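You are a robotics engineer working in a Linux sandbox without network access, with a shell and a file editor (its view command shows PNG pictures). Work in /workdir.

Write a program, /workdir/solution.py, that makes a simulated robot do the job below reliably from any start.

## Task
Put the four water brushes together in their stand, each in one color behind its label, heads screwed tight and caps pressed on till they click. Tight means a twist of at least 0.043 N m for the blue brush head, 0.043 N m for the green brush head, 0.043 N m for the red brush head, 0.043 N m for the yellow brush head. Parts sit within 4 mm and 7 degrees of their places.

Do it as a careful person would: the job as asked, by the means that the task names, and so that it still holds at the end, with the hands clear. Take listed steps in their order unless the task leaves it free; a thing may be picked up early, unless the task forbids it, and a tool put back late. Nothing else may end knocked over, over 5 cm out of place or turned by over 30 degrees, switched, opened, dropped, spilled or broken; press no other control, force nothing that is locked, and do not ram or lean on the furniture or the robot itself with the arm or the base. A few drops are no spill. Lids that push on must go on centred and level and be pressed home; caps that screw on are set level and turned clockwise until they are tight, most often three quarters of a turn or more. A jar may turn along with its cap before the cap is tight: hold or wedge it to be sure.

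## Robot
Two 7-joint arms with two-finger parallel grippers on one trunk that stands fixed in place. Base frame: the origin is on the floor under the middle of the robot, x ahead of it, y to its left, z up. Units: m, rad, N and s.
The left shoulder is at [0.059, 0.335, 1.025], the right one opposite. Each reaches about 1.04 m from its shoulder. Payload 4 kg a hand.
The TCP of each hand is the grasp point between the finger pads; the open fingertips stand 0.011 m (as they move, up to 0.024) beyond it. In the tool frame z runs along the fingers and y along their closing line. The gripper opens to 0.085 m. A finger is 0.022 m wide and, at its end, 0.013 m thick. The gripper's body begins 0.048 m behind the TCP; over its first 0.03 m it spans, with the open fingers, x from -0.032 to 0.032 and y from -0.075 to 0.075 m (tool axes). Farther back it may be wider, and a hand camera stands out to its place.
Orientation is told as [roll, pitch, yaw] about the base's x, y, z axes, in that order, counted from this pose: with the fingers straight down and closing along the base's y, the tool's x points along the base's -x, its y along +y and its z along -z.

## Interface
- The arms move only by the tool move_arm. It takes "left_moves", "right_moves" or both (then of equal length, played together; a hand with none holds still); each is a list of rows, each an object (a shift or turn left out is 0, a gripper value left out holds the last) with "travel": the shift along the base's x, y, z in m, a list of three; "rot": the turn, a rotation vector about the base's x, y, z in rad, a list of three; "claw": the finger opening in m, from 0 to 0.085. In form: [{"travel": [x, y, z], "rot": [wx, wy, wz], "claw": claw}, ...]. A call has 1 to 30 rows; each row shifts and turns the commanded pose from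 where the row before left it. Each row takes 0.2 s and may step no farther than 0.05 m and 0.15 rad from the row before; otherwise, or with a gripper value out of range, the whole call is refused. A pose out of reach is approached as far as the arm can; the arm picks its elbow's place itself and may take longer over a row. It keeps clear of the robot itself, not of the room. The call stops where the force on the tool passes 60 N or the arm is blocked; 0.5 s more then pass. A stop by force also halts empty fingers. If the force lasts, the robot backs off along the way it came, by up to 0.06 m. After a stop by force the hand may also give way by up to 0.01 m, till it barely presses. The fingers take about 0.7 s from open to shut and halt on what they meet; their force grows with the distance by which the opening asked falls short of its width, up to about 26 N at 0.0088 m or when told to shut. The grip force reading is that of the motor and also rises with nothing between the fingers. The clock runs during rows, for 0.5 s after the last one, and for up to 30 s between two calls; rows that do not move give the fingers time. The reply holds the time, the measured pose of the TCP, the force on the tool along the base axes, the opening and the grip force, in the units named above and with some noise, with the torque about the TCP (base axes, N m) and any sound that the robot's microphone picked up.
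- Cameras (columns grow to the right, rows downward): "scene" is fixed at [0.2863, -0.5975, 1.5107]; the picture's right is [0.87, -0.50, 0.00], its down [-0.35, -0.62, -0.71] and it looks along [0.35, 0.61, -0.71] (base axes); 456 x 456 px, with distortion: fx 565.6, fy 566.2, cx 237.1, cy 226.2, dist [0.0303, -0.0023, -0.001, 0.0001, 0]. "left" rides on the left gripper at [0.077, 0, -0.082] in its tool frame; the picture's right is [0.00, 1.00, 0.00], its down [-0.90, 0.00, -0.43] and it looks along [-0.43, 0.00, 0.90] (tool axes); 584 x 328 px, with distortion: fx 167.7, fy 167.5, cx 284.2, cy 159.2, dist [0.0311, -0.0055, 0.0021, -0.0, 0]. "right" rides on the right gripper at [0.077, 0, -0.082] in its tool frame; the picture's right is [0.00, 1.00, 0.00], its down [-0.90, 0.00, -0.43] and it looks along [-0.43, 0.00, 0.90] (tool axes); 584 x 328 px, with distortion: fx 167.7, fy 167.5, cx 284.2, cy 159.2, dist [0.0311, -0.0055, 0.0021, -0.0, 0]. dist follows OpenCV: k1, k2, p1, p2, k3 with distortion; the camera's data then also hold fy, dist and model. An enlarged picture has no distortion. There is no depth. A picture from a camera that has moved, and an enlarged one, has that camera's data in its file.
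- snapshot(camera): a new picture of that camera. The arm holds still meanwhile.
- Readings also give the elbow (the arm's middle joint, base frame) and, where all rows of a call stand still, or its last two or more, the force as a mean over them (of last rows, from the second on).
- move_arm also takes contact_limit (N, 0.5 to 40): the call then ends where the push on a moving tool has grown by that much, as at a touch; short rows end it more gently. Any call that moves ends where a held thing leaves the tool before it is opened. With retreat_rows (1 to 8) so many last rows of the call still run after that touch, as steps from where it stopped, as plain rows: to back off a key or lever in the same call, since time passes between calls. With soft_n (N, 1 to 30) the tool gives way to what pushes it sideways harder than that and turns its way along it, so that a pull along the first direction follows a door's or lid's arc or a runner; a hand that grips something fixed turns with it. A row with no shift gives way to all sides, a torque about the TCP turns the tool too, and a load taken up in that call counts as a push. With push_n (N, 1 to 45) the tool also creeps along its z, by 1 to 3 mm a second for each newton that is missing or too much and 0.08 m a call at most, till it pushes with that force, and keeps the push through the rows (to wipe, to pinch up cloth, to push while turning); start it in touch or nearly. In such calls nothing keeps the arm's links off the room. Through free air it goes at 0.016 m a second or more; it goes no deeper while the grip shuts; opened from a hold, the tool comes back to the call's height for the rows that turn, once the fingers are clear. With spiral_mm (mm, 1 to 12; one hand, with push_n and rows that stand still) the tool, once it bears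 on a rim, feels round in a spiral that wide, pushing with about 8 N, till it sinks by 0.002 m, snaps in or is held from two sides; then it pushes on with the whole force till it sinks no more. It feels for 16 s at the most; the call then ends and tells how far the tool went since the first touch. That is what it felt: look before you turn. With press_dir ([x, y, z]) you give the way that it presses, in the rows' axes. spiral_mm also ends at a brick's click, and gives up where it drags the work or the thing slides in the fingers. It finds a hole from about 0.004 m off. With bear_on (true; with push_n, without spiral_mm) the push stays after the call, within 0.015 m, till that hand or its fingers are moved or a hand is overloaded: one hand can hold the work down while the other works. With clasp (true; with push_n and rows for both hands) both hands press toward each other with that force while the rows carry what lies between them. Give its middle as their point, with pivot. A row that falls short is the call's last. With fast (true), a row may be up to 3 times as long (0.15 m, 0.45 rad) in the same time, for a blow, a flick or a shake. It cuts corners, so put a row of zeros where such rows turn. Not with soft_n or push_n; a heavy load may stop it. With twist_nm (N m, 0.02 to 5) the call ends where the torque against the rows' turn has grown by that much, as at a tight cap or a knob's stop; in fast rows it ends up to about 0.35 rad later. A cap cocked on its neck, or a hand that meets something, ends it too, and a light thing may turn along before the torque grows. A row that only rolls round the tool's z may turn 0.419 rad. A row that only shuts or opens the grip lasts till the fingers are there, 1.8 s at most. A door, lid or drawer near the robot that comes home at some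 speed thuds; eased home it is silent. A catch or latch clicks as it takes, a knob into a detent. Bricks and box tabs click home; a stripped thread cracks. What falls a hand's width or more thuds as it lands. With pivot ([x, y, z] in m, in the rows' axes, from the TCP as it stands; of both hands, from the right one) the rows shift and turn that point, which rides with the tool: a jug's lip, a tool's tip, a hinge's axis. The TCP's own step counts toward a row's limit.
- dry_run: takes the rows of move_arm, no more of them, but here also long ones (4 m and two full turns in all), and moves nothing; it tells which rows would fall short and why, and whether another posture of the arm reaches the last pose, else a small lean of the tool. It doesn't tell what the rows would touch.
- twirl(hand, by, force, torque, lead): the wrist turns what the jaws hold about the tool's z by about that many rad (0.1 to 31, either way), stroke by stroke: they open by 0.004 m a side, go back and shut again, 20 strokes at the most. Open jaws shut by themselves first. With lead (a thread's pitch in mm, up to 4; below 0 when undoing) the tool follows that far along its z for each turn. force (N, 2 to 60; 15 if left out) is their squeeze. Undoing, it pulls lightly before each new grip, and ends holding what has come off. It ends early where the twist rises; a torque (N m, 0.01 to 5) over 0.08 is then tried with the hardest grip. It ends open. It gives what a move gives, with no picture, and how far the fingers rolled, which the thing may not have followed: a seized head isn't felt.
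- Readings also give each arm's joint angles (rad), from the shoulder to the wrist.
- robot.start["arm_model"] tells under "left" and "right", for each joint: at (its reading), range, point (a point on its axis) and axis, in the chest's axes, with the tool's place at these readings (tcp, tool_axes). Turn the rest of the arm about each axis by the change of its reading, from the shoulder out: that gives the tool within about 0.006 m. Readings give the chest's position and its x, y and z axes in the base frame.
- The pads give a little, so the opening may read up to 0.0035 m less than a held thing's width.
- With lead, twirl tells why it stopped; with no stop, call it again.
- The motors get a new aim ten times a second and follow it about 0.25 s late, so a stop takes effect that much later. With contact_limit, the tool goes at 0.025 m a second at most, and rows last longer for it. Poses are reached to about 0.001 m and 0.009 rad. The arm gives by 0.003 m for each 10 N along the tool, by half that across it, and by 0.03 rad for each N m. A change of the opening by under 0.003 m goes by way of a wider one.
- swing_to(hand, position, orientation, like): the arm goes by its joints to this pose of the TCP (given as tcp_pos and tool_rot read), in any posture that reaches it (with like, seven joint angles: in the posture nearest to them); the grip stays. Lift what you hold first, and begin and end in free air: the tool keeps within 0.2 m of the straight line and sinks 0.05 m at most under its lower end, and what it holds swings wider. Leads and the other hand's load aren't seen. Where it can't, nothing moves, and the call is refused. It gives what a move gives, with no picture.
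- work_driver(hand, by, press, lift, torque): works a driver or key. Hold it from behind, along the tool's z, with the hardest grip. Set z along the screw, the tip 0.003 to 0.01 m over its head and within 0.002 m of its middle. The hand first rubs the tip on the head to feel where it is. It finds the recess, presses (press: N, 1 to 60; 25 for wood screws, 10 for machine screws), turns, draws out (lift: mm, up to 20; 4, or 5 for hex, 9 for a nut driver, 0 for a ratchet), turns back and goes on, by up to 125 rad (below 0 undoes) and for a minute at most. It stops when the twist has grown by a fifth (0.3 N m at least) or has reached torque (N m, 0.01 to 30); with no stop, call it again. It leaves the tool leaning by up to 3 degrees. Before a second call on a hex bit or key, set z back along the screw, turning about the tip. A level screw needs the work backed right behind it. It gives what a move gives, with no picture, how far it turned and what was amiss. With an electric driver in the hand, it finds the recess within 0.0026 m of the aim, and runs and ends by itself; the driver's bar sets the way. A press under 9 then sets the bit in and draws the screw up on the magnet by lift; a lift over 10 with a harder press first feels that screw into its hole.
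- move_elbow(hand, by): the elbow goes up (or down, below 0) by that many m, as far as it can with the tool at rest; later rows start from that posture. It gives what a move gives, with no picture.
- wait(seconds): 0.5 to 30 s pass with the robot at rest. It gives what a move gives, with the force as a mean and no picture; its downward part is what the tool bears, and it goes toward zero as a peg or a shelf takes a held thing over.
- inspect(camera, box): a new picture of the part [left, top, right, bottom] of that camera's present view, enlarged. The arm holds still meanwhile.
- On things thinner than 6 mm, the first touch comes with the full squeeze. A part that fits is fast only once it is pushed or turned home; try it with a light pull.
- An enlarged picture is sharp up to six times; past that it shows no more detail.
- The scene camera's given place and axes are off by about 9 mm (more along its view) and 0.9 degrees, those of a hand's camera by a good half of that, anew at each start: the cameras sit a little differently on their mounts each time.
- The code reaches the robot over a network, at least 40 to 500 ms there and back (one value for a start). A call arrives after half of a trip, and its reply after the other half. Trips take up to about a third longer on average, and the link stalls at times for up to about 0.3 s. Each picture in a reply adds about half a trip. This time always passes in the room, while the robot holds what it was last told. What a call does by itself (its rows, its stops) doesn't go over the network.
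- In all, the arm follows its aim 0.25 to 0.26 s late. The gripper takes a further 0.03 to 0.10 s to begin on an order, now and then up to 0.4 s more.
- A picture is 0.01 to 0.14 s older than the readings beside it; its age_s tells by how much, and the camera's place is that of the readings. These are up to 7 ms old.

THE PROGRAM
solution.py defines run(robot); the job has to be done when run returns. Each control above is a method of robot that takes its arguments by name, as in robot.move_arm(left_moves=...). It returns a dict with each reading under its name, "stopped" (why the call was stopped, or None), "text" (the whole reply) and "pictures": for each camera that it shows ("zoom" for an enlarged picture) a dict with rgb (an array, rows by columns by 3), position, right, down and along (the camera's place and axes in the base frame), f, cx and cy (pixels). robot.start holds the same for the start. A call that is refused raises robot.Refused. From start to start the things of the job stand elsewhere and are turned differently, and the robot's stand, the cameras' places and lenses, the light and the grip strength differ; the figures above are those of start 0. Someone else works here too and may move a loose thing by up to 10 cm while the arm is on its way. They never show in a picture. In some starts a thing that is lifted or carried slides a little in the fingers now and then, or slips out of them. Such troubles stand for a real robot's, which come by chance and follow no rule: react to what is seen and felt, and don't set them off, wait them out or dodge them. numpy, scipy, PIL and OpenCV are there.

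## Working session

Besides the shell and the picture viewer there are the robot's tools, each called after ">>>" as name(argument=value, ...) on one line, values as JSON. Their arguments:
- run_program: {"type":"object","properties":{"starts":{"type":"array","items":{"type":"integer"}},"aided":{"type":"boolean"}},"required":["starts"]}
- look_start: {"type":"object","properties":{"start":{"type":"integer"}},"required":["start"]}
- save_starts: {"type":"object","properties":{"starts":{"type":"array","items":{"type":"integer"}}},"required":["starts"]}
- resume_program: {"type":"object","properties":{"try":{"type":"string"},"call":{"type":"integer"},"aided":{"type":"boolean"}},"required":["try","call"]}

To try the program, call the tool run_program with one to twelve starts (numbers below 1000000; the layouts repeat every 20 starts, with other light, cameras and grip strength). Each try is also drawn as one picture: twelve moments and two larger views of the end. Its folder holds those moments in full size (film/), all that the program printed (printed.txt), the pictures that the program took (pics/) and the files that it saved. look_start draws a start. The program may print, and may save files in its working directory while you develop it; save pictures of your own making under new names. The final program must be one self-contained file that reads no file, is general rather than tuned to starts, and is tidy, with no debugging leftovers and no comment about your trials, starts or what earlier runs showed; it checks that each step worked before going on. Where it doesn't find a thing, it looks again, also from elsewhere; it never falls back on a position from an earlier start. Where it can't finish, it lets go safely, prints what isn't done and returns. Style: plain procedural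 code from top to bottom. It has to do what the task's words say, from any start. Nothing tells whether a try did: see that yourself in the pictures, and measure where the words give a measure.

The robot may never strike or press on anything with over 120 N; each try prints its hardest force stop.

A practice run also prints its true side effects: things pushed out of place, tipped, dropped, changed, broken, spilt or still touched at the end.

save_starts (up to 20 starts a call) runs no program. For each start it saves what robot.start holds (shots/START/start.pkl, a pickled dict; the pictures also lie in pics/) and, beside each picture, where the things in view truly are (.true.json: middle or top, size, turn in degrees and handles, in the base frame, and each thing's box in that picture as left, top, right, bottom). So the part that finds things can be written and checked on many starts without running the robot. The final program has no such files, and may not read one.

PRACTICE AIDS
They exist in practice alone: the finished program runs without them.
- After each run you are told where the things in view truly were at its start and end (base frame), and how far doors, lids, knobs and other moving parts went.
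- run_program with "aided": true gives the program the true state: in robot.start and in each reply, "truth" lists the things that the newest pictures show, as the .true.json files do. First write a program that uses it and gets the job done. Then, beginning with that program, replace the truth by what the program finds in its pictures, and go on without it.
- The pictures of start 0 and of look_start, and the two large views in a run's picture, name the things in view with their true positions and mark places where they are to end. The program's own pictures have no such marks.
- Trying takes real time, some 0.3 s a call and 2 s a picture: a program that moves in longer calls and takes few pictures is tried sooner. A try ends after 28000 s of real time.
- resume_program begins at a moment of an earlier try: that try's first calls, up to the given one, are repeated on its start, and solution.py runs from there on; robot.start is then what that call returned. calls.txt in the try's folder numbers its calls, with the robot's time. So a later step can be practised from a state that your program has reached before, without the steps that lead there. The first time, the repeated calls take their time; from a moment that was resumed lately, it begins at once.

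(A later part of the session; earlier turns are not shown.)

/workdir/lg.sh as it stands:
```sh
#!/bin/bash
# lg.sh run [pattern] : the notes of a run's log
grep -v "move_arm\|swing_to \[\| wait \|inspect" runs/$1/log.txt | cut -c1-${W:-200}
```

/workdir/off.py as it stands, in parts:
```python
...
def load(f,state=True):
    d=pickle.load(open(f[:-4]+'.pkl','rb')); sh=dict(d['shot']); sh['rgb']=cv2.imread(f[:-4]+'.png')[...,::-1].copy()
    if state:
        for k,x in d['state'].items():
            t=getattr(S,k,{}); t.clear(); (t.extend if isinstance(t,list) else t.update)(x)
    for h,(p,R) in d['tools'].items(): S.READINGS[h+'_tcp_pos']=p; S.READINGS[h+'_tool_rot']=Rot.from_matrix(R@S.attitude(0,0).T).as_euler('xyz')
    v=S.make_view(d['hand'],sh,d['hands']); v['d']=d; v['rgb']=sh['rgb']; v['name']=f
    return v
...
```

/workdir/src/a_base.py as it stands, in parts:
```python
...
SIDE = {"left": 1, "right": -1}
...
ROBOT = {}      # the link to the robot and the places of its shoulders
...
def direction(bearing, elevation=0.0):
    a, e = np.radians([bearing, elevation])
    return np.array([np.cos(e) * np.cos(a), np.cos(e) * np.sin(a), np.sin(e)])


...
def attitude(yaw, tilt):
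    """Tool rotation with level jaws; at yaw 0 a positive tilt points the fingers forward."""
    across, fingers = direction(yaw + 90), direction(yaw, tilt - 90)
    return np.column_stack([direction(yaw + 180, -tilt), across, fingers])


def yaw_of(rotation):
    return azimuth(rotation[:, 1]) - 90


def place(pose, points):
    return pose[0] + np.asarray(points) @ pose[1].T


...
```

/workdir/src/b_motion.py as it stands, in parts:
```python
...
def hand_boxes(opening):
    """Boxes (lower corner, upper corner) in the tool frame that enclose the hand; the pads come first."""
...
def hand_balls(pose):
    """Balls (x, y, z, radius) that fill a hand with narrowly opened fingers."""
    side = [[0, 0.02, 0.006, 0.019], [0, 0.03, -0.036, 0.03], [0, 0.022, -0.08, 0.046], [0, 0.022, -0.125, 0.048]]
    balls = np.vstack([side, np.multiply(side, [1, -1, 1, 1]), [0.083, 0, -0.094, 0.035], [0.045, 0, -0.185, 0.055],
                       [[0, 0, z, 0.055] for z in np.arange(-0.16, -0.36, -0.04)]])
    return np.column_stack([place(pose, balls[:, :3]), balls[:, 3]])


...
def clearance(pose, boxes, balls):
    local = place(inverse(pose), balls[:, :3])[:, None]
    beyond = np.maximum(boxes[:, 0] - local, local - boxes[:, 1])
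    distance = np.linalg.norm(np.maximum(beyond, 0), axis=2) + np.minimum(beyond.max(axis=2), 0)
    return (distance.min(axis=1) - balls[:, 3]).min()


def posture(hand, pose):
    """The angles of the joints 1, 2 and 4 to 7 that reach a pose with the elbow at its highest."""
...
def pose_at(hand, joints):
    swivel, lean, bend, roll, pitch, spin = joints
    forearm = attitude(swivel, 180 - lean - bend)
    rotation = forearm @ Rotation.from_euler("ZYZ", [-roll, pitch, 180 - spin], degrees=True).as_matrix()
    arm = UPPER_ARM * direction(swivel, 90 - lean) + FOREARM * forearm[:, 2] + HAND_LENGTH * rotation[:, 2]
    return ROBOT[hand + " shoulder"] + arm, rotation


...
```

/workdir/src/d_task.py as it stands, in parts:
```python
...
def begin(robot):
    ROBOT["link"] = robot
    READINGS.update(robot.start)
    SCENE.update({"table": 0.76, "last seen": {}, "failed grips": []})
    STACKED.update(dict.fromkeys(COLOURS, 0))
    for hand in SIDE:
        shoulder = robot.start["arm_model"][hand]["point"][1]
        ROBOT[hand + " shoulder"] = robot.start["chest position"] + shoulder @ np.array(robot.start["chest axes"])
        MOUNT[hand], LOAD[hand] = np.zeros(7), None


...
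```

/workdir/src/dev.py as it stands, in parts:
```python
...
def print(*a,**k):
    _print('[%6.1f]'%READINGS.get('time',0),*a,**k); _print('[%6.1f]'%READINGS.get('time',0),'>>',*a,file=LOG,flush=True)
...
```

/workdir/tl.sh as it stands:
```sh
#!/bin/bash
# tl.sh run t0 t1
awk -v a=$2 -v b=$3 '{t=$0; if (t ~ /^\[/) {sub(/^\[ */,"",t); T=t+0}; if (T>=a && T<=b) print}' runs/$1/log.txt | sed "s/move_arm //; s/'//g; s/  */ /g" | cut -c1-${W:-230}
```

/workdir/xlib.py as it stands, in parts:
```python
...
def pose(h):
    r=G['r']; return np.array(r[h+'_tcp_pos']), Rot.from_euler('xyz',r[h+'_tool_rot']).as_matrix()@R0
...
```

View /workdir/v/a.png

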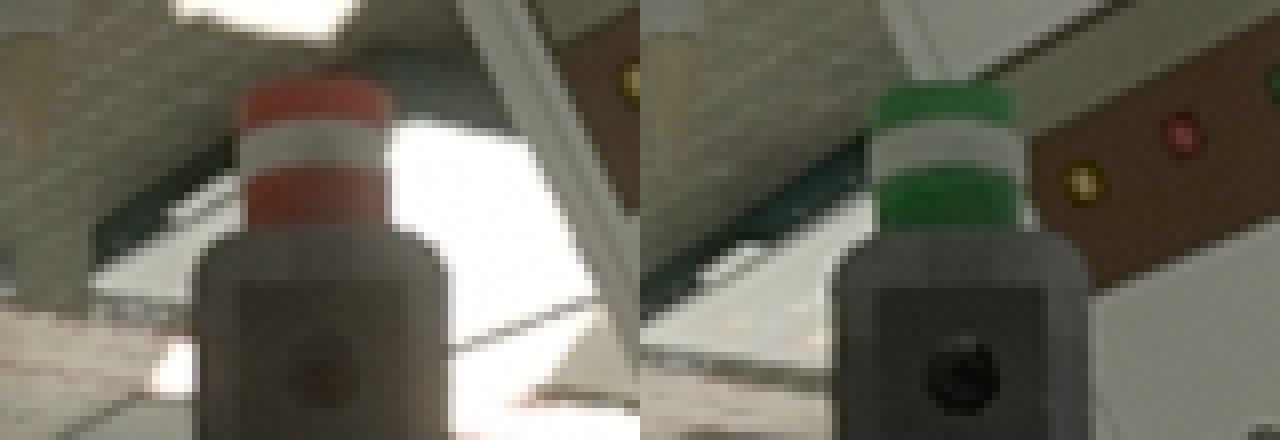

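```bash
cd /workdir && W=200 ./lg.sh 015_start0 | awk '{t=$0; sub(/^\[ */,"",t); if (t+0>=470 || $0 !~ /^\[/ && p) {p=1; print}}' | grep -v "# twist\|# swivel\|VIEW\|true (" | tail -70; ./tl.sh 015_start0 1090 1153
```

```text
[ 630.6]    # fit_stand (0.5s) (True, [0.83], [624.6, 58.8, 802.1], 104.29, [0.624, 0.059, 0.781], 104.0)
[ 630.6]    # locate (0.5s) ('head', 'yellow', 1, 'rel', [-0.5, 0.3, -0.1], 'lean', [-0.0, -0.0], 'score 0.72')
[ 630.6] === OK head yellow ([0.594, 0.144, 0.881], [0.854, 0.907], 0, -97.0)
[ 630.6] === MOUNT head red 0
[ 641.8]    # fit_stand (0.7s) (True, [0.89], [624.1, 59.4, 802.1], 104.44, [0.624, 0.059, 0.781], 104.0)
[ 641.8]    # locate (0.6s) ('cap', 'red', 1, 'rel', [1.1, -0.3, 16.4], 'lean', [0.0, 0.5], 'score 0.00')
[ 641.8]    # locate (0.5s) ('head', 'red', 1, 'rel', [-1.4, 2.0, -8.8], 'lean', [-0.9, -0.9], 'score 0.14')
[ 641.8]    # locate (0.5s) ('barrel', 'red', 1, 'rel', [0.4, -2.1, -2.1], 'lean', [2.1, 1.3], 'score 0.78')
[ 649.2]    # spot_parts (1.9s) 
[ 649.2]    # choose_grip (2.7s) ('right', [576.3, -161.5, 799.8], -140, 'tilt', -8, 'peg', np.float64(0.2), 'room', 10.5)
[ 664.4]    # still_there (0.0s) (True, 'share 0.78', 'agree 0.58', 'fit 0.68', [-0.2, -0.5, 0.0], 'angle 21')
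[ 682.3]    # fit_stand (0.8s) (True, [0.89, 0.82], [624.1, 59.4, 802.1], 104.4, [0.624, 0.059, 0.781], 104.0)
[ 682.3]    # locate (0.9s) ('barrel', 'red', 2, 'rel', [-0.2, -0.1, 0.4], 'lean', [-0.5, 0.3], 'score 0.63')
[ 686.6]    # aim (2.6s) ('mouth', [609.5, 86.9, 861.9], 'bottom-mouth', [0.1, -0.4, 2.5], 'yaws', 294, 174)
[ 688.4]    # press (0.0s) [-0.8, 0.1, 6.3]
[ 688.4]    # enter (0.0s) [-0.4, -0.0, -2.1]
[ 801.7]    # fit_stand (0.2s) (True, [0.83], [624.1, 59.6, 802.1], 104.27, [0.624, 0.059, 0.781], 104.0)
[ 801.7]    # locate (0.2s) ('head', 'red', 1, 'rel', [-1.1, -0.4, -0.1], 'lean', [0.6, -0.3], 'score 0.67')
[ 801.7] === OK head red ([0.609, 0.086, 0.881], [0.854, 0.908], 0, -20.0)
[ 801.7] === MOUNT head green 0
[ 811.4]    # fit_stand (0.3s) (True, [0.89], [624.1, 59.5, 802.1], 104.45, [0.624, 0.059, 0.781], 104.0)
[ 811.4]    # locate (0.2s) ('cap', 'green', 1, 'rel', [0.0, 0.0, 0.0], 'lean', [0.0, 0.0], 'score 0.00')
[ 811.4]    # locate (0.2s) ('head', 'green', 1, 'rel', [-1.0, 2.7, -8.7], 'lean', [-1.4, -0.9], 'score 0.12')
[ 811.4]    # locate (0.2s) ('barrel', 'green', 1, 'rel', [0.2, -2.1, -2.0], 'lean', [1.6, 0.5], 'score 0.61')
[ 819.2]    # spot_parts (0.6s) 
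[ 819.2]    # choose_grip (1.2s) ('right', [578.3, -339.8, 798.5], -100, 'tilt', 0, 'peg', np.float64(0.2), 'room', 29.3)
[ 827.1]    # still_there (0.0s) (True, 'share 0.79', 'agree 0.53', 'fit 0.74', [-0.3, -1.0, 0.0], 'angle 27')
[ 844.7]    # fit_stand (0.4s) (True, [0.87, 0.76], [623.9, 59.3, 802.1], 104.57, [0.624, 0.059, 0.781], 104.0)
[ 844.7]    # locate (0.4s) ('barrel', 'green', 2, 'rel', [-0.1, 0.5, 0.2], 'lean', [-0.2, -0.5], 'score 0.52')
[ 854.7]    # aim (1.6s) ('mouth', [624.0, 27.8, 861.8], 'bottom-mouth', [0.3, -0.2, 2.0], 'yaws', 304, 114)
[ 856.4]    # press (0.0s) [-0.2, -0.5, 5.8]
[ 856.4]    # enter (0.0s) [0.4, 0.2, -2.4]
[ 964.4]    # fit_stand (0.3s) (True, [0.85], [623.5, 59.0, 802.1], 104.28, [0.624, 0.059, 0.781], 104.0)
[ 964.4]    # locate (0.3s) ('head', 'green', 1, 'rel', [-1.4, -1.0, -0.1], 'lean', [1.1, -0.3], 'score 0.67')
[ 964.4] === OK head green ([0.624, 0.028, 0.88], [0.854, 0.905], 0, -51.0)
[ 964.4] === MOUNT head blue 0
[ 977.8]    # fit_stand (0.3s) (True, [0.88], [624.1, 59.4, 802.1], 104.41, [0.624, 0.059, 0.781], 104.0)
[ 977.8]    # locate (0.3s) ('cap', 'blue', 1, 'rel', [-1.2, -0.6, 14.7], 'lean', [0.4, -0.5], 'score 0.02')
[ 977.8]    # locate (0.2s) ('head', 'blue', 1, 'rel', [-1.0, 1.3, -9.4], 'lean', [-0.6, -0.8], 'score 0.12')
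[ 977.8]    # locate (0.2s) ('barrel', 'blue', 1, 'rel', [0.8, -1.5, -1.6], 'lean', [1.4, 0.9], 'score 0.77')
[ 982.5]    # spot_parts (0.6s) 
[ 982.5]    # choose_grip (1.4s) ('right', [578.2, -220.4, 798.5], 50, 'tilt', 0, 'peg', np.float64(0.2), 'room', 48.4)
[ 994.9]    # still_there (0.0s) (True, 'share 0.83', 'agree 0.57', 'fit 0.78', [0.1, 0.8, 0.0], 'angle 26')
[1020.6]    # fit_stand (0.5s) (True, [0.88, 0.81], [624.1, 59.4, 802.1], 104.4, [0.624, 0.059, 0.781], 104.0)
[1020.6]    # locate (0.5s) ('barrel', 'blue', 2, 'rel', [-0.0, 0.2, 0.4], 'lean', [-0.1, -0.3], 'score 0.57')
[1024.3]    # aim (1.7s) ('mouth', [639.3, -29.9, 862.0], 'bottom-mouth', [0.2, 0.2, 2.0], 'yaws', 304, 114)
[1026.0]    # press (0.0s) [-0.6, -0.0, 6.0]
[1026.0]    # enter (0.0s) [-0.3, 0.4, -2.4]
[1116.0]    # fit_stand (0.3s) (True, [0.85], [624.1, 59.1, 802.1], 104.26, [0.624, 0.059, 0.781], 104.0)
[1116.0]    # locate (0.4s) ('head', 'blue', 1, 'rel', [-0.7, -0.6, 0.1], 'lean', [0.6, -0.3], 'score 0.71')
[1116.0] === OK head blue ([0.639, -0.03, 0.878], [0.854, 0.902], 0, 158.0)
[1116.0] === MOUNT cap yellow 0
[1126.7]    # fit_stand (0.4s) (True, [0.86], [624.3, 59.5, 802.1], 104.4, [0.624, 0.059, 0.781], 104.0)
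[1126.7]    # locate (0.5s) ('cap', 'yellow', 1, 'rel', [-0.8, -0.2, -1.4], 'lean', [0.2, -0.4], 'score 0.01')
[1126.7]    # locate (0.5s) ('head', 'yellow', 1, 'rel', [1.5, -1.0, -2.8], 'lean', [0.1, 1.2], 'score 0.59')
[1134.9]    # spot_parts (0.0s) 
[1140.2]    # spot_parts (1.9s) 
[1140.2] >> yellow cap: the left hand finds no way out
[1140.2] === MOUNT cap yellow 1
[1146.6]    # fit_stand (0.4s) (True, [0.84], [623.8, 59.4, 802.1], 104.31, [0.624, 0.059, 0.781], 104.0)
[1146.6]    # locate (0.4s) ('cap', 'yellow', 1, 'rel', [-2.0, 2.5, 0.2], 'lean', [-0.9, -1.2], 'score 0.01')
[1146.6]    # locate (0.3s) ('head', 'yellow', 1, 'rel', [3.0, -0.7, -3.0], 'lean', [0.2, 1.6], 'score 0.72')
[1146.6] >> yellow cap: the left hand finds no way out
[1146.6] === MOUNT cap yellow 2
[1152.3]    # fit_stand (0.3s) (True, [0.84], [624.0, 59.4, 802.1], 104.48, [0.624, 0.059, 0.781], 104.0)
[1152.3]    # locate (0.4s) ('cap', 'yellow', 1, 'rel', [0.4, 0.1, -1.3], 'lean', [-0.1, 0.2], 'score 0.01')
[1152.3]    # locate (0.4s) ('head', 'yellow', 1, 'rel', [-0.7, 1.3, 1.8], 'lean', [-0.5, -0.6], 'score 0.57')
[1152.3] >> yellow cap: the left hand finds no way out
[1152.3] >> ABORT too many setbacks
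[1152.3] cpu 74.709142475
[1094.2] 541 [screw, swivel] right 23 {pivot: [0.0009, -0.0011, -0.0307], twist_nm: 0.086, push_n: 2.5} p [ 0.6401 -0.0302 0.8835] yaw -204 tilt 3 F [0.5, -0.3, 0.9] M [-0.01, 0.02, 0.08] w 0.0161 j [0.3, 1.1, -0.7, 0.7, 0.5, 1.5,
[1094.2] # swivel (0.0s) [-0.8, -0.2, -0.8]
[1095.3] 542 [snug, swivel] right 2 {pivot: [-0.0013, 0.0004, -0.0307]} p [ 0.64 -0.0303 0.8835] yaw -207 tilt 3 F [0.1, -0.4, 0.8] M [-0.01, 0.0, 0.15] w 0.0161 j [0.3, 1.1, -0.7, 0.7, 0.5, 1.5, -1.2] 
[1095.3] # swivel (0.0s) [-0.9, -0.3, -0.8]
[1096.5] 543 wait [snug, twist] right 0 {seconds: 0.5} p [ 0.64 -0.0303 0.8835] yaw -207 tilt 3 F [0.5, -0.1, 0.3] M [0.01, -0.02, 0.14] w 0.0161 j [0.3, 1.1, -0.7, 0.7, 0.5, 1.5, -1.2] 
[1097.7] 544 wait [snug, twist] right 0 {seconds: 0.5} p [ 0.64 -0.0303 0.8835] yaw -207 tilt 3 F [0.2, 1.0, 0.2] M [0.01, -0.02, 0.14] w 0.0161 j [0.3, 1.1, -0.7, 0.7, 0.5, 1.5, -1.2] 
[1097.7] # twist (0.0s) (np.float64(0.14), 2)
[1099.0] 545 wait [snug, twist] right 0 {seconds: 0.5} p [ 0.64 -0.0303 0.8835] yaw -207 tilt 3 F [0.8, 0.3, 0.4] M [0.02, 0.02, 0.16] w 0.0161 j [0.3, 1.1, -0.7, 0.7, 0.5, 1.5, -1.2] 
[1100.2] 546 wait [snug, twist] right 0 {seconds: 0.5} p [ 0.64 -0.0303 0.8835] yaw -207 tilt 3 F [-0.8, -0.2, -0.1] M [-0.02, 0.0, 0.16] w 0.0161 j [0.3, 1.1, -0.7, 0.7, 0.5, 1.5, -1.2] 
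[1101.5] 547 wait [snug, twist] right 0 {seconds: 0.5} p [ 0.64 -0.0303 0.8835] yaw -207 tilt 3 F [-0.4, -0.5, -0.1] M [0.01, 0.02, 0.17] w 0.0161 j [0.3, 1.1, -0.7, 0.7, 0.5, 1.5, -1.2] 
[1102.7] 548 wait [snug, twist] right 0 {seconds: 0.5} p [ 0.64 -0.0303 0.8835] yaw -207 tilt 3 F [-0.4, -0.2, -1.2] M [0.01, 0.03, 0.15] w 0.0161 j [0.3, 1.1, -0.7, 0.7, 0.5, 1.5, -1.2] 
[1103.9] 549 wait [snug, twist] right 0 {seconds: 0.5} p [ 0.64 -0.0303 0.8835] yaw -207 tilt 3 F [0.0, 1.0, -0.3] M [0.0, 0.01, 0.13] w 0.0161 j [0.3, 1.1, -0.7, 0.7, 0.5, 1.5, -1.2] 
[1103.9] # twist (0.0s) (np.float64(0.154), 5)
[1105.0] 550 [screw, set_opening] right 1 {} p [ 0.64 -0.0303 0.8835] yaw -207 tilt 3 F [0.5, 0.8, -0.2] M [0.02, 0.0, 0.02] w 0.0309 j [0.3, 1.1, -0.7, 0.7, 0.5, 1.5, -1.2] 
[1106.3] 551 wait [screw, twist] right 0 {seconds: 0.5} p [ 0.64 -0.0303 0.8835] yaw -207 tilt 3 F [0.4, -0.5, 0.5] M [0.02, -0.01, -0.02] w 0.0309 j [0.3, 1.1, -0.7, 0.7, 0.5, 1.5, -1.2] 
[1107.5] 552 wait [screw, twist] right 0 {seconds: 0.5} p [ 0.64 -0.0302 0.8835] yaw -207 tilt 3 F [0.6, -0.9, 0.8] M [0.01, 0.01, 0.01] w 0.0309 j [0.3, 1.1, -0.7, 0.7, 0.5, 1.5, -1.2] 
[1108.8] 553 wait [screw, twist] right 0 {seconds: 0.5} p [ 0.64 -0.0303 0.8835] yaw -207 tilt 3 F [0.2, -0.4, -0.4] M [-0.01, -0.02, -0.04] w 0.0309 j [0.3, 1.1, -0.7, 0.7, 0.5, 1.5, -1.2] 
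[1110.0] 554 wait [screw, twist] right 0 {seconds: 0.5} p [ 0.64 -0.0303 0.8835] yaw -207 tilt 3 F [-0.1, 0.5, 0.1] M [0.05, -0.03, -0.02] w 0.0309 j [0.3, 1.1, -0.7, 0.7, 0.5, 1.5, -1.2] 
[1111.3] 555 wait [screw, twist] right 0 {seconds: 0.5} p [ 0.64 -0.0303 0.8835] yaw -207 tilt 3 F [0.7, 0.0, 0.1] M [0.0, 0.03, -0.01] w 0.0309 j [0.3, 1.1, -0.7, 0.7, 0.5, 1.5, -1.2] 
[1112.5] 556 wait [screw, twist] right 0 {seconds: 0.5} p [ 0.64 -0.0303 0.8835] yaw -207 tilt 3 F [-0.4, 0.4, 0.5] M [-0.03, 0.01, 0.01] w 0.0309 j [0.3, 1.1, -0.7, 0.7, 0.5, 1.5, -1.2] 
[1112.5] # twist (0.0s) (np.float64(-0.012), 6)
[1113.4] 557 [let_go, set_opening] right 1 {} p [ 0.64 -0.0303 0.8835] yaw -207 tilt 3 F [0.2, -0.5, 0.6] M [0.05, 0.0, -0.01] w 0.0309 j [0.3, 1.1, -0.7, 0.7, 0.5, 1.5, -1.2] 
[1114.8] 558 [mount, let_go] right 3 {} p [ 0.6398 -0.0299 0.9385] yaw -207 tilt 3 F [-0.4, 0.4, -0.6] M [0.02, 0.02, -0.01] w 0.0309 j [0.3, 1.0, -0.7, 0.6, 0.5, 1.6, -1.1] 
[1116.0] 559 wait [watch_picture, picture] right 0 {seconds: 0.5} p [ 0.6398 -0.03 0.9384] yaw -207 tilt 3 F [-0.1, -0.4, -0.2] M [0.0, -0.02, -0.01] w 0.0309 j [0.3, 1.0, -0.7, 0.6, 0.5, 1.6, -1.1] 
[1116.0] 560 inspect [watch_picture, picture] left {camera: left, box: [273, 30, 520, 169]} 
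[1116.0] VIEW v055_check_home_left skew [-0.1, 1.3, -0.5]
[1116.0] # fit_stand (0.3s) (True, [0.85], [624.1, 59.1, 802.1], 104.26, [0.624, 0.059, 0.781], 104.0)
[1116.0] # locate (0.4s) (head, blue, 1, rel, [-0.7, -0.6, 0.1], lean, [0.6, -0.3], score 0.71)
[1116.0] === OK head blue ([0.639, -0.03, 0.878], [0.854, 0.902], 0, 158.0)
[1116.0] === MOUNT cap yellow 0
[1122.0] 561 swing_to [travel, swing] right 0 {} p [0.6079 0.0545 0.9864] yaw -250 tilt 18 F [0.4, 0.2, -0.1] M [-0.02, 0.0, -0.01] w 0.0309 j [0.5, 0.7, -0.0, 1.1, -0.3, 1.1, -1.6] 
[1125.5] 562 swing_to [travel, swing] right 0 {} p [0.5725 0.0733 1.0432] yaw 60 tilt 40 F [1.4, 0.4, -0.4] M [0.02, -0.02, -0.02] w 0.0309 j [0.5, 0.5, 0.0, 1.5, -0.6, 0.6, -2.2] 
[1126.7] 563 wait [check_stack, picture] right 0 {seconds: 0.5} p [0.5724 0.0729 1.0434] yaw 60 tilt 40 F [-0.3, 0.0, 0.4] M [-0.04, -0.04, -0.02] w 0.0309 j [0.5, 0.4, 0.0, 1.5, -0.6, 0.6, -2.2] 
[1126.7] 564 inspect [check_stack, picture] right {camera: right, box: [168, 36, 370, 149]} 
[1126.7] VIEW v056_check_stack_right skew [-0.8, 0.2, 0.3]
[1126.7] # fit_stand (0.4s) (True, [0.86], [624.3, 59.5, 802.1], 104.4, [0.624, 0.059, 0.781], 104.0)
[1126.7] # locate (0.5s) (cap, yellow, 1, rel, [-0.8, -0.2, -1.4], lean, [0.2, -0.4], score 0.01)
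[1126.7] # locate (0.5s) (head, yellow, 1, rel, [1.5, -1.0, -2.8], lean, [0.1, 1.2], score 0.59)
[1131.0] 565 swing_to [travel, swing] right 0 {} p [ 0.6629 -0.0959 0.9194] yaw 45 tilt 30 F [0.0, -0.1, -0.4] M [0.01, -0.04, 0.0] w 0.0309 j [0.3, 0.6, 0.0, 1.5, -0.5, 0.6, -2.2] 
[1133.7] 566 [look, travel] right 3 {contact_limit: 6} p [ 0.6621 -0.0958 0.8715] yaw 45 tilt 30 F [0.4, 0.2, -0.4] M [0.01, -0.04, 0.03] w 0.0309 j [0.2, 0.7, -0.0, 1.6, -0.6, 0.5, -2.1] 
[1134.9] 567 wait [find_part, picture] right 0 {seconds: 0.5} p [ 0.6622 -0.0956 0.872 ] yaw 45 tilt 30 F [-0.3, -0.7, 1.2] M [0.01, 0.03, 0.01] w 0.0309 j [0.2, 0.7, -0.0, 1.6, -0.6, 0.5, -2.1] 
[1134.9] 568 inspect [find_part, picture] right {camera: right, box: [154, 67, 268, 130]} 
[1134.9] VIEW v057_find_part_right skew [-1.1, 0.1, 0.3]
[1134.9] # spot_parts (0.0s) 
[1136.6] 569 [look, travel] right 1 {} p [ 0.6622 -0.0962 0.8891] yaw 45 tilt 30 F [0.4, -0.4, -0.3] M [0.01, 0.02, -0.01] w 0.0309 j [0.2, 0.7, -0.0, 1.6, -0.6, 0.5, -2.2] 
[1139.0] 570 swing_to [travel, swing] right 0 {} p [ 0.5578 -0.0772 1.0203] yaw 45 tilt 20 F [0.3, 0.2, 0.3] M [0.0, 0.03, -0.04] w 0.0309 j [0.4, 0.4, 0.0, 1.5, -0.2, 0.9, -2.7] 
[1140.2] 571 wait [survey, picture] right 0 {seconds: 0.5} p [ 0.5581 -0.0771 1.0198] yaw 45 tilt 20 F [0.8, 0.4, 0.6] M [0.0, 0.01, 0.01] w 0.0309 j [0.4, 0.4, 0.0, 1.5, -0.2, 0.9, -2.7] 
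[1140.2] 572 inspect [survey, picture] right {camera: right, box: [46, 0, 338, 164]} 
[1140.2] VIEW v058_survey_right skew [-0.7, 0.3, 0.2]
[1140.2] # spot_parts (1.9s) 
 cap green mid [673.1, -222.3, 780.6] axis [0.0, 0.0, 1.0] floor 0.0 score 0.61 true ([0.668, -0.22, 0.789], [0.768, 0.81], 0, -90.0)
 cap red mid [668.2, -280.5, 788.6] axis [0.0, 0.0, 1.0] floor 8.0 score 0.76 true ([0.668, -0.28, 0.789], [0.768, 0.81], 0, -90.0)
 cap yellow mid [673.3, -160.7, 780.6] axis [0.0, 0.0, 1.0] floor 0.0 score 0.71 true ([0.668, -0.16, 0.789], [0.768, 0.81], 0, -90.0)
[1140.2] >> yellow cap: the left hand finds no way out
[1140.2] === MOUNT cap yellow 1
[1145.4] 573 swing_to [travel, swing] right 0 {} p [0.644 0.0561 0.9912] yaw 45 tilt 40 F [-0.1, 0.2, -0.3] M [0.04, -0.06, 0.01] w 0.0309 j [0.5, 0.6, -0.0, 1.5, -0.4, 0.4, -2.6] 
[1146.6] 574 wait [check_stack, picture] right 0 {seconds: 0.5} p [0.6439 0.0558 0.9916] yaw 45 tilt 40 F [-0.2, -0.1, 0.3] M [0.0, -0.02, -0.02] w 0.0309 j [0.5, 0.6, -0.0, 1.5, -0.4, 0.4, -2.6] 
[1146.6] 575 inspect [check_stack, picture] right {camera: right, box: [228, 43, 464, 176]} 
[1146.6] VIEW v059_check_stack_right skew [-1.0, -0.2, 0.1]
[1146.6] # fit_stand (0.4s) (True, [0.84], [623.8, 59.4, 802.1], 104.31, [0.624, 0.059, 0.781], 104.0)
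[1146.6] # locate (0.4s) (cap, yellow, 1, rel, [-2.0, 2.5, 0.2], lean, [-0.9, -1.2], score 0.01)
[1146.6] # locate (0.3s) (head, yellow, 1, rel, [3.0, -0.7, -3.0], lean, [0.2, 1.6], score 0.72)
[1146.6] >> yellow cap: the left hand finds no way out
[1146.6] === MOUNT cap yellow 2
[1151.1] 576 swing_to [travel, swing] right 0 {} p [0.5455 0.116 1.0551] yaw 60 tilt 30 F [1.0, 0.0, -0.4] M [-0.03, 0.0, 0.02] w 0.0309 j [0.7, 0.5, 0.0, 1.3, -0.3, 0.9, -2.6] 
[1152.3] 577 wait [check_stack, picture] right 0 {seconds: 0.5} p [0.5457 0.116 1.0545] yaw 60 tilt 30 F [0.2, 0.2, 0.7] M [0.02, 0.0, -0.01] w 0.0309 j [0.7, 0.5, 0.0, 1.3, -0.3, 0.9, -2.6] 
[1152.3] 578 inspect [check_stack, picture] right {camera: right, box: [153, 48, 327, 145]} 
[1152.3] VIEW v060_check_stack_right skew [-1.0, 0.2, -0.0]
[1152.3] # fit_stand (0.3s) (True, [0.84], [624.0, 59.4, 802.1], 104.48, [0.624, 0.059, 0.781], 104.0)
[1152.3] # locate (0.4s) (cap, yellow, 1, rel, [0.4, 0.1, -1.3], lean, [-0.1, 0.2], score 0.01)
[1152.3] # locate (0.4s) (head, yellow, 1, rel, [-0.7, 1.3, 1.8], lean, [-0.5, -0.6], score 0.57)
[1152.3] >> yellow cap: the left hand finds no way out
[1152.3] >> ABORT too many setbacks
[1152.3] cpu 74.709142475
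```

```bash
cd /workdir && W=260 ./tl.sh 015_start11 160 184; grep -h "RAISED" runs/015_start*/log.txt | cut -c1-300
```

```text
[ 162.1] 81 swing_to [travel, swing] left 0 {} p [0.6912 0.2441 0.9037] yaw -89 tilt -35 F [0.0, 0.1, -0.4] M [0.04, -0.02, -0.06] w 0.0329 j [0.4, 1.1, 0.0, 0.6, 0.5, 1.6, -2.0] 
[ 164.9] 82 [hover_over, travel] left 3 {contact_limit: 6} p [0.6894 0.2435 0.8483] yaw -89 tilt -35 F [0.3, 0.4, -0.4] M [0.01, -0.01, 0.02] w 0.0329 j [0.4, 1.2, 0.0, 0.7, 0.5, 1.5, -2.1] 
[ 166.1] 83 wait [fetch, picture] left 0 {seconds: 0.5} p [0.6895 0.2435 0.8488] yaw -89 tilt -35 F [0.1, 0.1, -0.7] M [0.01, -0.01, 0.02] w 0.0329 j [0.4, 1.1, 0.0, 0.7, 0.5, 1.5, -2.1] 
[ 166.1] 84 inspect [fetch, picture] left {camera: left, box: [193, 136, 371, 236]} 
[ 166.1] VIEW v020_fetch_left skew [-1.5, -0.8, -0.4]
[ 166.1] # still_there (0.0s) (True, share 0.99, agree 0.86, fit 0.90, [-0.1, 0.2, 0.0], angle 89)
[ 169.2] 85 [fetch, close_on] left 6 {contact_limit: 4} p [0.6919 0.2443 0.7962] yaw -89 tilt -35 F [0.2, -0.2, 0.4] M [0.03, 0.03, 0.01] w 0.0329 j [0.4, 1.2, 0.1, 0.7, 0.5, 1.5, -2.1] 
[ 170.1] 86 [close_on, settle] left 1 {} p [0.6928 0.245 0.7954] yaw -89 tilt -35 F [-0.5, 0.0, 0.0] M [0.01, -0.02, 0.01] w 0.0329 j [0.4, 1.2, 0.1, 0.7, 0.5, 1.5, -2.1] 
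[ 170.9] 87 [close_on, settle] left 1 {} p [0.6919 0.2439 0.7942] yaw -90 tilt -35 F [0.5, 0.3, 0.3] M [-0.01, 0.02, -0.03] w 0.0329 j [0.4, 1.2, 0.1, 0.7, 0.5, 1.5, -2.1] 
[ 172.0] 88 [close_on, set_opening] left 1 {} p [0.692 0.2443 0.7948] yaw -89 tilt -35 F [-0.7, -0.3, 1.6] M [0.04, 0.0, 0.01] w 0.0179 j [0.4, 1.2, 0.1, 0.7, 0.5, 1.5, -2.1] 
[ 173.4] 89 [mount, fetch] left 4 {} p [0.6918 0.2438 0.8245] yaw -89 tilt -35 F [-0.4, 0.1, -0.6] M [-0.02, -0.01, -0.03] w 0.0179 j [0.4, 1.2, 0.1, 0.7, 0.5, 1.5, -2.1] 
[ 174.6] 90 swing_to [travel, swing] right 0 {} p [ 0.7507 -0.003 0.8942] yaw 60 tilt 60 F [-0.2, 0.0, -0.7] M [0.01, 0.01, 0.03] w 0.0335 j [0.2, 0.9, -0.0, 1.4, -1.6, 0.7, -1.0] 
[ 176.2] 91 [aim, travel] left 4 {} p [0.6909 0.2437 0.9458] yaw -89 tilt -35 F [0.0, -0.4, -0.4] M [0.01, 0.01, -0.02] w 0.0179 j [0.4, 1.1, 0.0, 0.5, 0.5, 1.7, -1.9] 
[ 183.0] 92 swing_to [travel, swing] left 0 {} p [0.8395 0.2759 1.0852] yaw -175 tilt -19 F [0.3, 0.4, 0.1] M [0.02, 0.01, -0.01] w 0.0179 j [0.4, 0.8, 0.0, 1.2, 1.6, 1.0, -0.8] 
[ 183.0] 93 swing_to RAISED Refused(it found no way there; nothing moved) None [ 26. 35. -0. 106. 147. 18. 25.]
[ 183.0] >> blue barrel: the left hand finds no way to the stand
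[ 183.0] >> ABORT too many setbacks
[ 183.0] cpu 19.966365055
[ 131.9] 66 move_arm RAISED Setback('it left the fingers') None 0.0
[ 183.0] 93 swing_to RAISED Refused('it found no way there; nothing moved') None [ 26.  35.  -0. 106. 147.  18.  25.]
[1124.6] 583 swing_to RAISED Refused('it found no way there; nothing moved') None [  82.   35.    0.   76.   45.   92. -121.]
[1124.6] 584 swing_to RAISED Refused('it found no way there; nothing moved') None [  80.   44.    0.   66.   40.  101. -128.]
```

```bash
cd /workdir && head -c 1500 runs/015_start11/calls.txt; echo; tail -3 runs/015_start11/calls.txt | cut -c1-500; grep -l "583 swing_to RAISED" runs/015*/log.txt; W=250 ./tl.sh 015_start7 1105 1135
```

```text
1 1.2 s move_arm
2 2.7 s move_arm
3 7.7 s swing_to
4 10.6 s swing_to
5 11.8 s wait
6 11.9 s inspect
7 14.9 s swing_to
8 16.0 s wait
9 16.2 s inspect
10 20.3 s swing_to
11 21.5 s wait
12 21.6 s inspect
13 28.9 s swing_to
14 30.1 s wait
15 30.2 s inspect
16 32.7 s swing_to
17 35.1 s swing_to
18 36.2 s wait
19 36.4 s inspect
20 39.8 s swing_to
21 40.9 s wait
22 41.1 s inspect
23 47.4 s swing_to
24 48.5 s wait
25 48.6 s inspect
26 53.0 s swing_to
27 55.1 s swing_to
28 56.3 s wait
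29 56.4 s inspect
30 60.6 s swing_to
31 61.8 s wait
32 61.9 s inspect
33 69.2 s swing_to
34 70.4 s wait
35 70.5 s inspect
36 73.1 s swing_to
37 75.4 s swing_to
38 76.6 s wait
39 76.7 s inspect
40 80.1 s swing_to
41 81.2 s wait
42 81.4 s inspect
43 87.4 s swing_to
44 88.5 s wait
45 88.7 s inspect
46 97.7 s swing_to
47 98.8 s wait
48 98.9 s inspect
49 103.0 s swing_to
50 104.2 s wait
51 104.3 s inspect
52 106.0 s move_arm
53 107.0 s move_arm
54 109.7 s swing_to
55 112.2 s swing_to
56 115.1 s move_arm
57 116.2 s wait
58 116.3 s inspect
59 119.4 s move_arm
60 120.3 s move_arm
61 121.2 s move_arm
62 122.2 s move_arm
63 123.7 s move_arm
64 127.1 s swing_to
65 130.2 s swing_to
66 131.9 s move_arm
67 133.1 s swing_to
68 137.2 s swing_to
69 140.9 s swing_to
70 142.1 s wait
71 142.2 s inspect
72 147.4 s swing_to
73 148.5 s wait
74 148.7 s inspect
75 152.7 s swing_to
76 153.9 s wait
77 154.0 s inspect
78 156.0 s move_arm
79 156.9 s move_arm
80 159.6 s swing_to
81 162.1 s swing_to
82 164.9 s move_arm
83 166.1 s wait
90 174.6 s swing_to
91 176.2 s move_arm
92 183.0 s swing_to
runs/015_start7/log.txt
[1105.4] 567 wait [snug, twist] right 0 {seconds: 0.5} p [ 0.4688 -0.1301 0.8824] yaw -215 tilt 1 F [0.2, 0.0, -0.6] M [-0.03, 0.02, 0.2] w 0.0156 j [-0.1, 0.7, -0.8, 1.7, 0.6, 1.0, -1.6] 
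[1106.5] 568 wait [snug, twist] right 0 {seconds: 0.5} p [ 0.4688 -0.1301 0.8824] yaw -215 tilt 1 F [0.2, 0.0, 0.3] M [-0.01, 0.01, 0.23] w 0.0156 j [-0.1, 0.7, -0.8, 1.7, 0.6, 1.0, -1.6] 
[1107.6] 569 wait [snug, twist] right 0 {seconds: 0.5} p [ 0.4688 -0.1301 0.8824] yaw -215 tilt 1 F [0.0, -0.1, -0.2] M [-0.03, 0.01, 0.19] w 0.0156 j [-0.1, 0.7, -0.8, 1.7, 0.6, 1.0, -1.6] 
[1107.6] # twist (0.0s) (np.float64(0.218), 5)
[1108.6] 570 [screw, set_opening] right 1 {} p [ 0.4688 -0.13 0.8824] yaw -216 tilt 1 F [0.4, 0.6, 0.1] M [-0.04, -0.01, 0.02] w 0.0313 j [-0.1, 0.7, -0.8, 1.7, 0.6, 1.0, -1.6] 
[1109.8] 571 wait [screw, twist] right 0 {seconds: 0.5} p [ 0.4688 -0.1301 0.8824] yaw -216 tilt 1 F [-0.5, -0.3, 0.2] M [-0.01, 0.0, -0.01] w 0.0313 j [-0.1, 0.7, -0.8, 1.7, 0.6, 1.0, -1.6] 
[1110.9] 572 wait [screw, twist] right 0 {seconds: 0.5} p [ 0.4688 -0.1301 0.8824] yaw -216 tilt 1 F [0.0, 0.6, -0.1] M [-0.01, 0.02, 0.01] w 0.0313 j [-0.1, 0.7, -0.8, 1.7, 0.6, 1.0, -1.6] 
[1112.0] 573 wait [screw, twist] right 0 {seconds: 0.5} p [ 0.4688 -0.1301 0.8824] yaw -216 tilt 1 F [0.7, 0.0, 0.7] M [0.01, 0.02, 0.01] w 0.0313 j [-0.1, 0.7, -0.8, 1.7, 0.6, 1.0, -1.6] 
[1113.1] 574 wait [screw, twist] right 0 {seconds: 0.5} p [ 0.4688 -0.1301 0.8824] yaw -216 tilt 1 F [0.2, -0.2, 0.1] M [0.02, -0.04, -0.01] w 0.0313 j [-0.1, 0.7, -0.8, 1.7, 0.6, 1.0, -1.6] 
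[1114.2] 575 wait [screw, twist] right 0 {seconds: 0.5} p [ 0.4688 -0.1301 0.8824] yaw -216 tilt 1 F [0.2, 0.4, -0.6] M [-0.04, 0.03, 0.04] w 0.0313 j [-0.1, 0.7, -0.8, 1.7, 0.6, 1.0, -1.6] 
[1115.3] 576 wait [screw, twist] right 0 {seconds: 0.5} p [ 0.4688 -0.1301 0.8824] yaw -216 tilt 1 F [0.4, -0.2, -0.1] M [0.01, 0.01, 0.01] w 0.0313 j [-0.1, 0.7, -0.8, 1.7, 0.6, 1.0, -1.6] 
[1115.3] # twist (0.0s) (np.float64(0.008), 6)
[1116.1] 577 [let_go, set_opening] right 1 {} p [ 0.4688 -0.1301 0.8824] yaw -216 tilt 1 F [-0.4, 0.6, 0.0] M [0.0, -0.02, -0.02] w 0.0313 j [-0.1, 0.7, -0.8, 1.7, 0.6, 1.0, -1.6] 
[1117.4] 578 [mount, let_go] right 3 {} p [ 0.4689 -0.1303 0.9374] yaw -216 tilt 1 F [-0.6, 0.1, -0.9] M [-0.06, 0.02, 0.02] w 0.0313 j [-0.1, 0.6, -0.9, 1.6, 0.5, 1.2, -1.5] 
[1118.5] 579 wait [watch_picture, picture] right 0 {seconds: 0.5} p [ 0.4686 -0.13 0.9369] yaw -216 tilt 1 F [-0.2, -0.7, -0.5] M [-0.03, -0.02, 0.0] w 0.0313 j [-0.1, 0.6, -0.9, 1.6, 0.5, 1.2, -1.5] 
[1118.5] 580 inspect [watch_picture, picture] left {camera: left, box: [210, 42, 436, 169]} 
[1118.5] VIEW v059_check_home_left skew [-1.4, -0.5, -0.7]
[1118.5] # fit_stand (0.2s) (True, [0.86], [465.1, -38.6, 802.2], -93.7, [0.466, -0.039, 0.781], -94.0)
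[1118.5] # locate (0.2s) (head, yellow, 1, rel, [-0.2, -0.4, -0.3], lean, [-0.2, 0.2], score 0.57)
[1118.5] === OK head yellow ([0.468, -0.129, 0.881], [0.854, 0.907], 0, 134.0)
[1118.5] === MOUNT cap blue 0
[1121.1] 581 [look, travel] right 4 {} p [ 0.4683 -0.131 1.0534] yaw -216 tilt 1 F [0.4, 0.0, 1.0] M [0.04, 0.02, 0.02] w 0.0313 j [-0.1, 0.5, -0.9, 1.4, 0.4, 1.5, -1.4] 
[1124.6] 582 swing_to [travel, swing] right 0 {} p [ 0.4171 -0.0413 1.0295] yaw -215 tilt -21 F [-0.3, -0.3, -0.3] M [-0.01, 0.02, 0.0] w 0.0313 j [0.9, 0.5, 0.0, 1.4, 0.4, 1.5, -1.6] 
[1124.6] 583 swing_to RAISED Refused(it found no way there; nothing moved) None [ 82. 35. 0. 76. 45. 92. -121.]
[1124.6] 584 swing_to RAISED Refused(it found no way there; nothing moved) None [ 80. 44. 0. 66. 40. 101. -128.]
[1130.1] 585 swing_to [travel, swing] right 0 {} p [0.4361 0.0008 1.0225] yaw -114 tilt 6 F [0.0, 0.1, -0.8] M [0.0, 0.01, -0.02] w 0.0313 j [1.0, 0.5, -0.0, 1.4, 0.6, 1.3, -0.1] 
```

```bash
cd /workdir && cat > e.py <<'E'
from off import *
import re
st=pickle.load(open('shots/11/start.pkl','rb'))
for h in S.SIDE: S.ROBOT[h+' shoulder']=st['chest position']+st['arm_model'][h]['point'][1]@np.array(st['chest axes'])
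def seg(a,b,c,d):
    s=np.linspace(0,1,30)[:,None]; P=a+s*(b-a); Q=c+s*(d-c); return np.linalg.norm(P[:,None]-Q,axis=2).min()
def chain(h,pose):
    j=S.posture(h,pose); sh=S.ROBOT[h+' shoulder']; el=sh+S.UPPER_ARM*S.direction(j[0],90-j[1]); wr=pose[0]-S.HAND_LENGTH*pose[1][:,2]
    return [el,wr,pose[0],S.place(pose,S.CAMERA_PLACE)]
def rep(P):
    L,R=chain('left',P['left']),chain('right',P['right'])
    return [S.clearance(P['left'],S.hand_boxes(.03),S.hand_balls(P['right'])),seg(L[1],L[2],R[1],R[2]),seg(L[0],L[1],R[0],R[1]),min(seg(L[0],L[1],R[1],R[2]),seg(L[1],L[2],R[0],R[1])),np.linalg.norm(L[2]-R[2]),seg(L[3],L[3],R[1],R[2]),seg(R[3],R[3],L[1],L[2])]
rows=[]
for s in (0,1,4,5,7,11):
    P={}
    for l in open(f'runs/015_start{s}/log.txt'):
        m=re.search(r"\] (\d+) (\w+) \[.*?\] (left|right) .* p \[(.*?)\] yaw (\S+) tilt (\S+)",l)
        if m:
            P[m[3]]=(np.array(m[4].split(),float),S.attitude(float(m[5]),float(m[6])))
            if m[2]=='swing_to' and len(P)==2: rows.append([s,int(m[1])]+rep(P)); last=m[3]
        if 'RAISED Refused' in l:
            j=np.array(re.search(r'None \[(.*)\]',l)[1].split(),float)
            for h in S.SIDE:
                jj=np.delete(j*np.where(np.arange(7)%2,1,-S.SIDE[h]),2); Q=dict(P); Q[h]=S.pose_at(h,jj); print(s,l[:14],h,Q[h][0],round(S.yaw_of(Q[h][1])),np.array(rep(Q)))
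rows=np.array(rows); print(len(rows))
for k in range(2,9): print(k,rows[np.argsort(rows[:,k])[:4]])
E
python e.py
```

```text
7 [1124.6] 583 s left [ 0.338 -0.076  1.056] -149 [-0.006  0.081  0.13   0.152  0.09   0.085  0.138]
7 [1124.6] 583 s right [0.335 0.078 1.056] -211 [0.019 0.141 0.009 0.096 0.202 0.192 0.19 ]
7 [1124.6] 584 s left [ 0.33  -0.076  1.021] -135 [-0.008  0.093  0.135  0.195  0.094  0.093  0.166]
7 [1124.6] 584 s right [0.327 0.078 1.021] -225 [0.023 0.13  0.022 0.153 0.186 0.165 0.168]
11 [ 183.0] 93 sw left [0.699 0.081 0.947] -14 [0.039 0.112 0.401 0.337 0.112 0.198 0.195]
11 [ 183.0] 93 sw right [ 0.696 -0.079  0.947] 14 [0.31  0.407 0.449 0.448 0.407 0.472 0.483]
675
2 [[  7.    193.      0.006   0.099   0.309   0.305   0.099   0.103   0.17 ]
 [  1.    295.      0.01    0.172   0.21    0.203   0.183   0.135   0.204]
 [  1.    536.      0.016   0.098   0.476   0.335   0.098   0.171   0.153]
 [  0.    576.      0.017   0.13    0.303   0.226   0.172   0.183   0.105]]
3 [[  5.    647.      0.026   0.073   0.413   0.334   0.073   0.183   0.185]
 [  5.    192.      0.024   0.091   0.276   0.276   0.091   0.169   0.191]
 [  4.    111.      0.024   0.095   0.354   0.342   0.095   0.182   0.188]
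 [  1.    747.      0.031   0.096   0.426   0.319   0.096   0.191   0.183]]
4 [[  7.    586.      0.037   0.182   0.12    0.134   0.187   0.224   0.143]
 [  7.     32.      0.026   0.141   0.141   0.141   0.314   0.277   0.206]
 [  1.    298.      0.026   0.15    0.151   0.15    0.226   0.172   0.205]
 [  1.    295.      0.01    0.172   0.21    0.203   0.183   0.135   0.204]]
5 [[  7.     78.      0.038   0.112   0.301   0.128   0.262   0.243   0.208]
 [  4.     71.      0.03    0.105   0.263   0.133   0.22    0.213   0.2  ]
 [  7.    586.      0.037   0.182   0.12    0.134   0.187   0.224   0.143]
 [  7.     32.      0.026   0.141   0.141   0.141   0.314   0.277   0.206]]
6 [[  5.    647.      0.026   0.073   0.413   0.334   0.073   0.183   0.185]
 [  5.    192.      0.024   0.091   0.276   0.276   0.091   0.169   0.191]
 [  4.    111.      0.024   0.095   0.354   0.342   0.095   0.182   0.188]
 [  1.    747.      0.031   0.096   0.426   0.319   0.096   0.191   0.183]]
7 [[  7.    193.      0.006   0.099   0.309   0.305   0.099   0.103   0.17 ]
 [  0.    132.      0.029   0.109   0.37    0.328   0.109   0.116   0.193]
 [  7.    227.      0.027   0.121   0.321   0.321   0.121   0.119   0.194]
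 [  1.    130.      0.037   0.132   0.371   0.343   0.132   0.126   0.211]]
8 [[  0.    573.      0.03    0.145   0.343   0.275   0.156   0.219   0.081]
 [  7.    627.      0.038   0.157   0.361   0.295   0.164   0.269   0.087]
 [  4.    665.      0.034   0.166   0.327   0.257   0.186   0.273   0.091]
 [  4.    660.      0.035   0.167   0.328   0.259   0.187   0.275   0.093]]
```

```bash
cd /workdir && cat > e.py <<'E'
import re,numpy as np,pickle
np.set_printoptions(precision=1,suppress=True,linewidth=200)
rows=[]
for s in (0,1,4,5,7,11):
    for l in open(f'runs/015_start{s}/log.txt'):
        m=re.search(r"\] (\d+) swing_to \[.*?\] (left|right) .* p \[(.*?)\] yaw (\S+) tilt (\S+) .* j \[(.*?)\]",l)
        if m: rows.append([s,int(m[1]),m[2]=='left',float(m[4]),float(m[5])]+list(np.degrees(np.array(m[6].split(','),float))))
rows=np.array(rows)
print(rows[np.argsort(rows[:,10])[:8]]); print(rows[np.argsort(-abs(rows[:,9]))[:12]]); print(rows[np.argsort(-abs(rows[:,5]))[:12]])
st=pickle.load(open('shots/11/start.pkl','rb')); print(np.degrees(st['arm_model']['left']['range']))
E
python e.py; grep -n "find\|no way" runs/015_start11/calls.txt | head
```

```text
[[   1.   758.     0.    15.    40.    22.9   17.2   -0.   103.1   22.9   17.2  149. ]
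 [   0.   137.     1.    30.    40.    11.5   22.9    0.   131.8  103.1   22.9   40.1]
 [   0.   495.     0.    45.    40.     5.7   22.9    0.   120.3  -91.7   22.9  -57.3]
 [   0.   573.     0.    45.    40.    28.6   34.4   -0.    85.9  -22.9   22.9 -149. ]
 [   4.    37.     0.  -170.   -35.    57.3   28.6    0.   120.3   80.2   22.9 -114.6]
 [   1.    77.     1.    -4.    47.    40.1   34.4   -0.   103.1   97.4   22.9   57.3]
 [   1.    36.     0.  -170.   -24.    34.4   28.6    0.   114.6   28.6   22.9  -51.6]
 [   1.    14.     1.  -190.   -35.    57.3   34.4    0.   108.9   68.8   22.9 -103.1]]
[[   0.   507.     1.   -45.    60.    28.6   28.6    0.   131.8 -160.4   40.1   -5.7]
 [   1.   395.     1.   -45.    60.    34.4   28.6    0.   131.8 -160.4   40.1   -5.7]
 [   5.   775.     1.   -30.    60.    17.2   17.2    0.   131.8 -154.7   34.4  -17.2]
 [   0.   133.     1.   -15.    60.    34.4   28.6   -0.   131.8  154.7   40.1   11.5]
 [   1.    51.     1.   -45.    60.    22.9   34.4    0.   126.1 -149.    45.8  -11.5]
 [   5.   664.     1.   -45.    60.    28.6   34.4    0.   114.6 -149.    34.4  -17.2]
 [   0.   413.     1.   -45.    60.    22.9   28.6    0.   137.5 -149.    45.8   -5.7]
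 [   5.   849.     1.   -15.    60.    28.6   22.9   -5.7  126.1  149.    28.6   22.9]
 [   1.   728.     1.   -45.    60.    28.6   22.9   -0.   126.1 -149.    28.6  -22.9]
 [   1.   622.     1.   -45.    60.    22.9   17.2    0.   131.8 -143.2   34.4  -22.9]
 [   1.   554.     1.   -60.    60.    34.4   28.6    0.   126.1 -143.2   40.1  -17.2]
 [   4.    51.     1.   -45.    50.    17.2   22.9    0.   137.5 -137.5   34.4  -17.2]]
[[   7.   740.     0.  -165.   -50.    80.2   17.2   -0.   137.5   91.7   45.8 -149. ]
 [   7.   525.     1.   -30.    60.    74.5   22.9   -5.7  131.8  114.6   45.8   28.6]
 [   7.   227.     1.    81.     0.    74.5   34.4   -0.   103.1   80.2   45.8  -40.1]
 [   7.    17.     1.  -190.   -35.    74.5   22.9    0.   126.1   74.5   34.4 -126.1]
 [   7.   213.     1.  -184.   -55.    74.5   34.4    0.   103.1   80.2   51.6 -126.1]
 [   7.   228.     1.   -15.    50.    74.5   28.6   -0.   108.9   80.2   45.8   57.3]
 [   7.   737.     0.  -180.   -50.    74.5   22.9   -0.   137.5   85.9   51.6 -154.7]
 [   7.   173.     1.  -184.   -55.    68.8   34.4   -0.   114.6   85.9   45.8 -137.5]
 [   7.     9.     1.    20.    35.    68.8   34.4    0.    97.4   40.1   57.3   68.8]
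 [   7.   194.     1.   -30.    60.    68.8   28.6   -0.   126.1  126.1   45.8   22.9]
 [   7.   734.     0.  -195.   -40.    68.8   17.2   -0.   137.5   63.    45.8 -137.5]
 [   7.   193.     1.    73.     0.    68.8   34.4    0.   120.3  108.9   45.8  -63. ]]
[[-175.  175.]
 [-126.  126.]
 [-175.  175.]
 [   2.  145.]
 [-175.  175.]
 [-117.  117.]
 [-175.  175.]]
```

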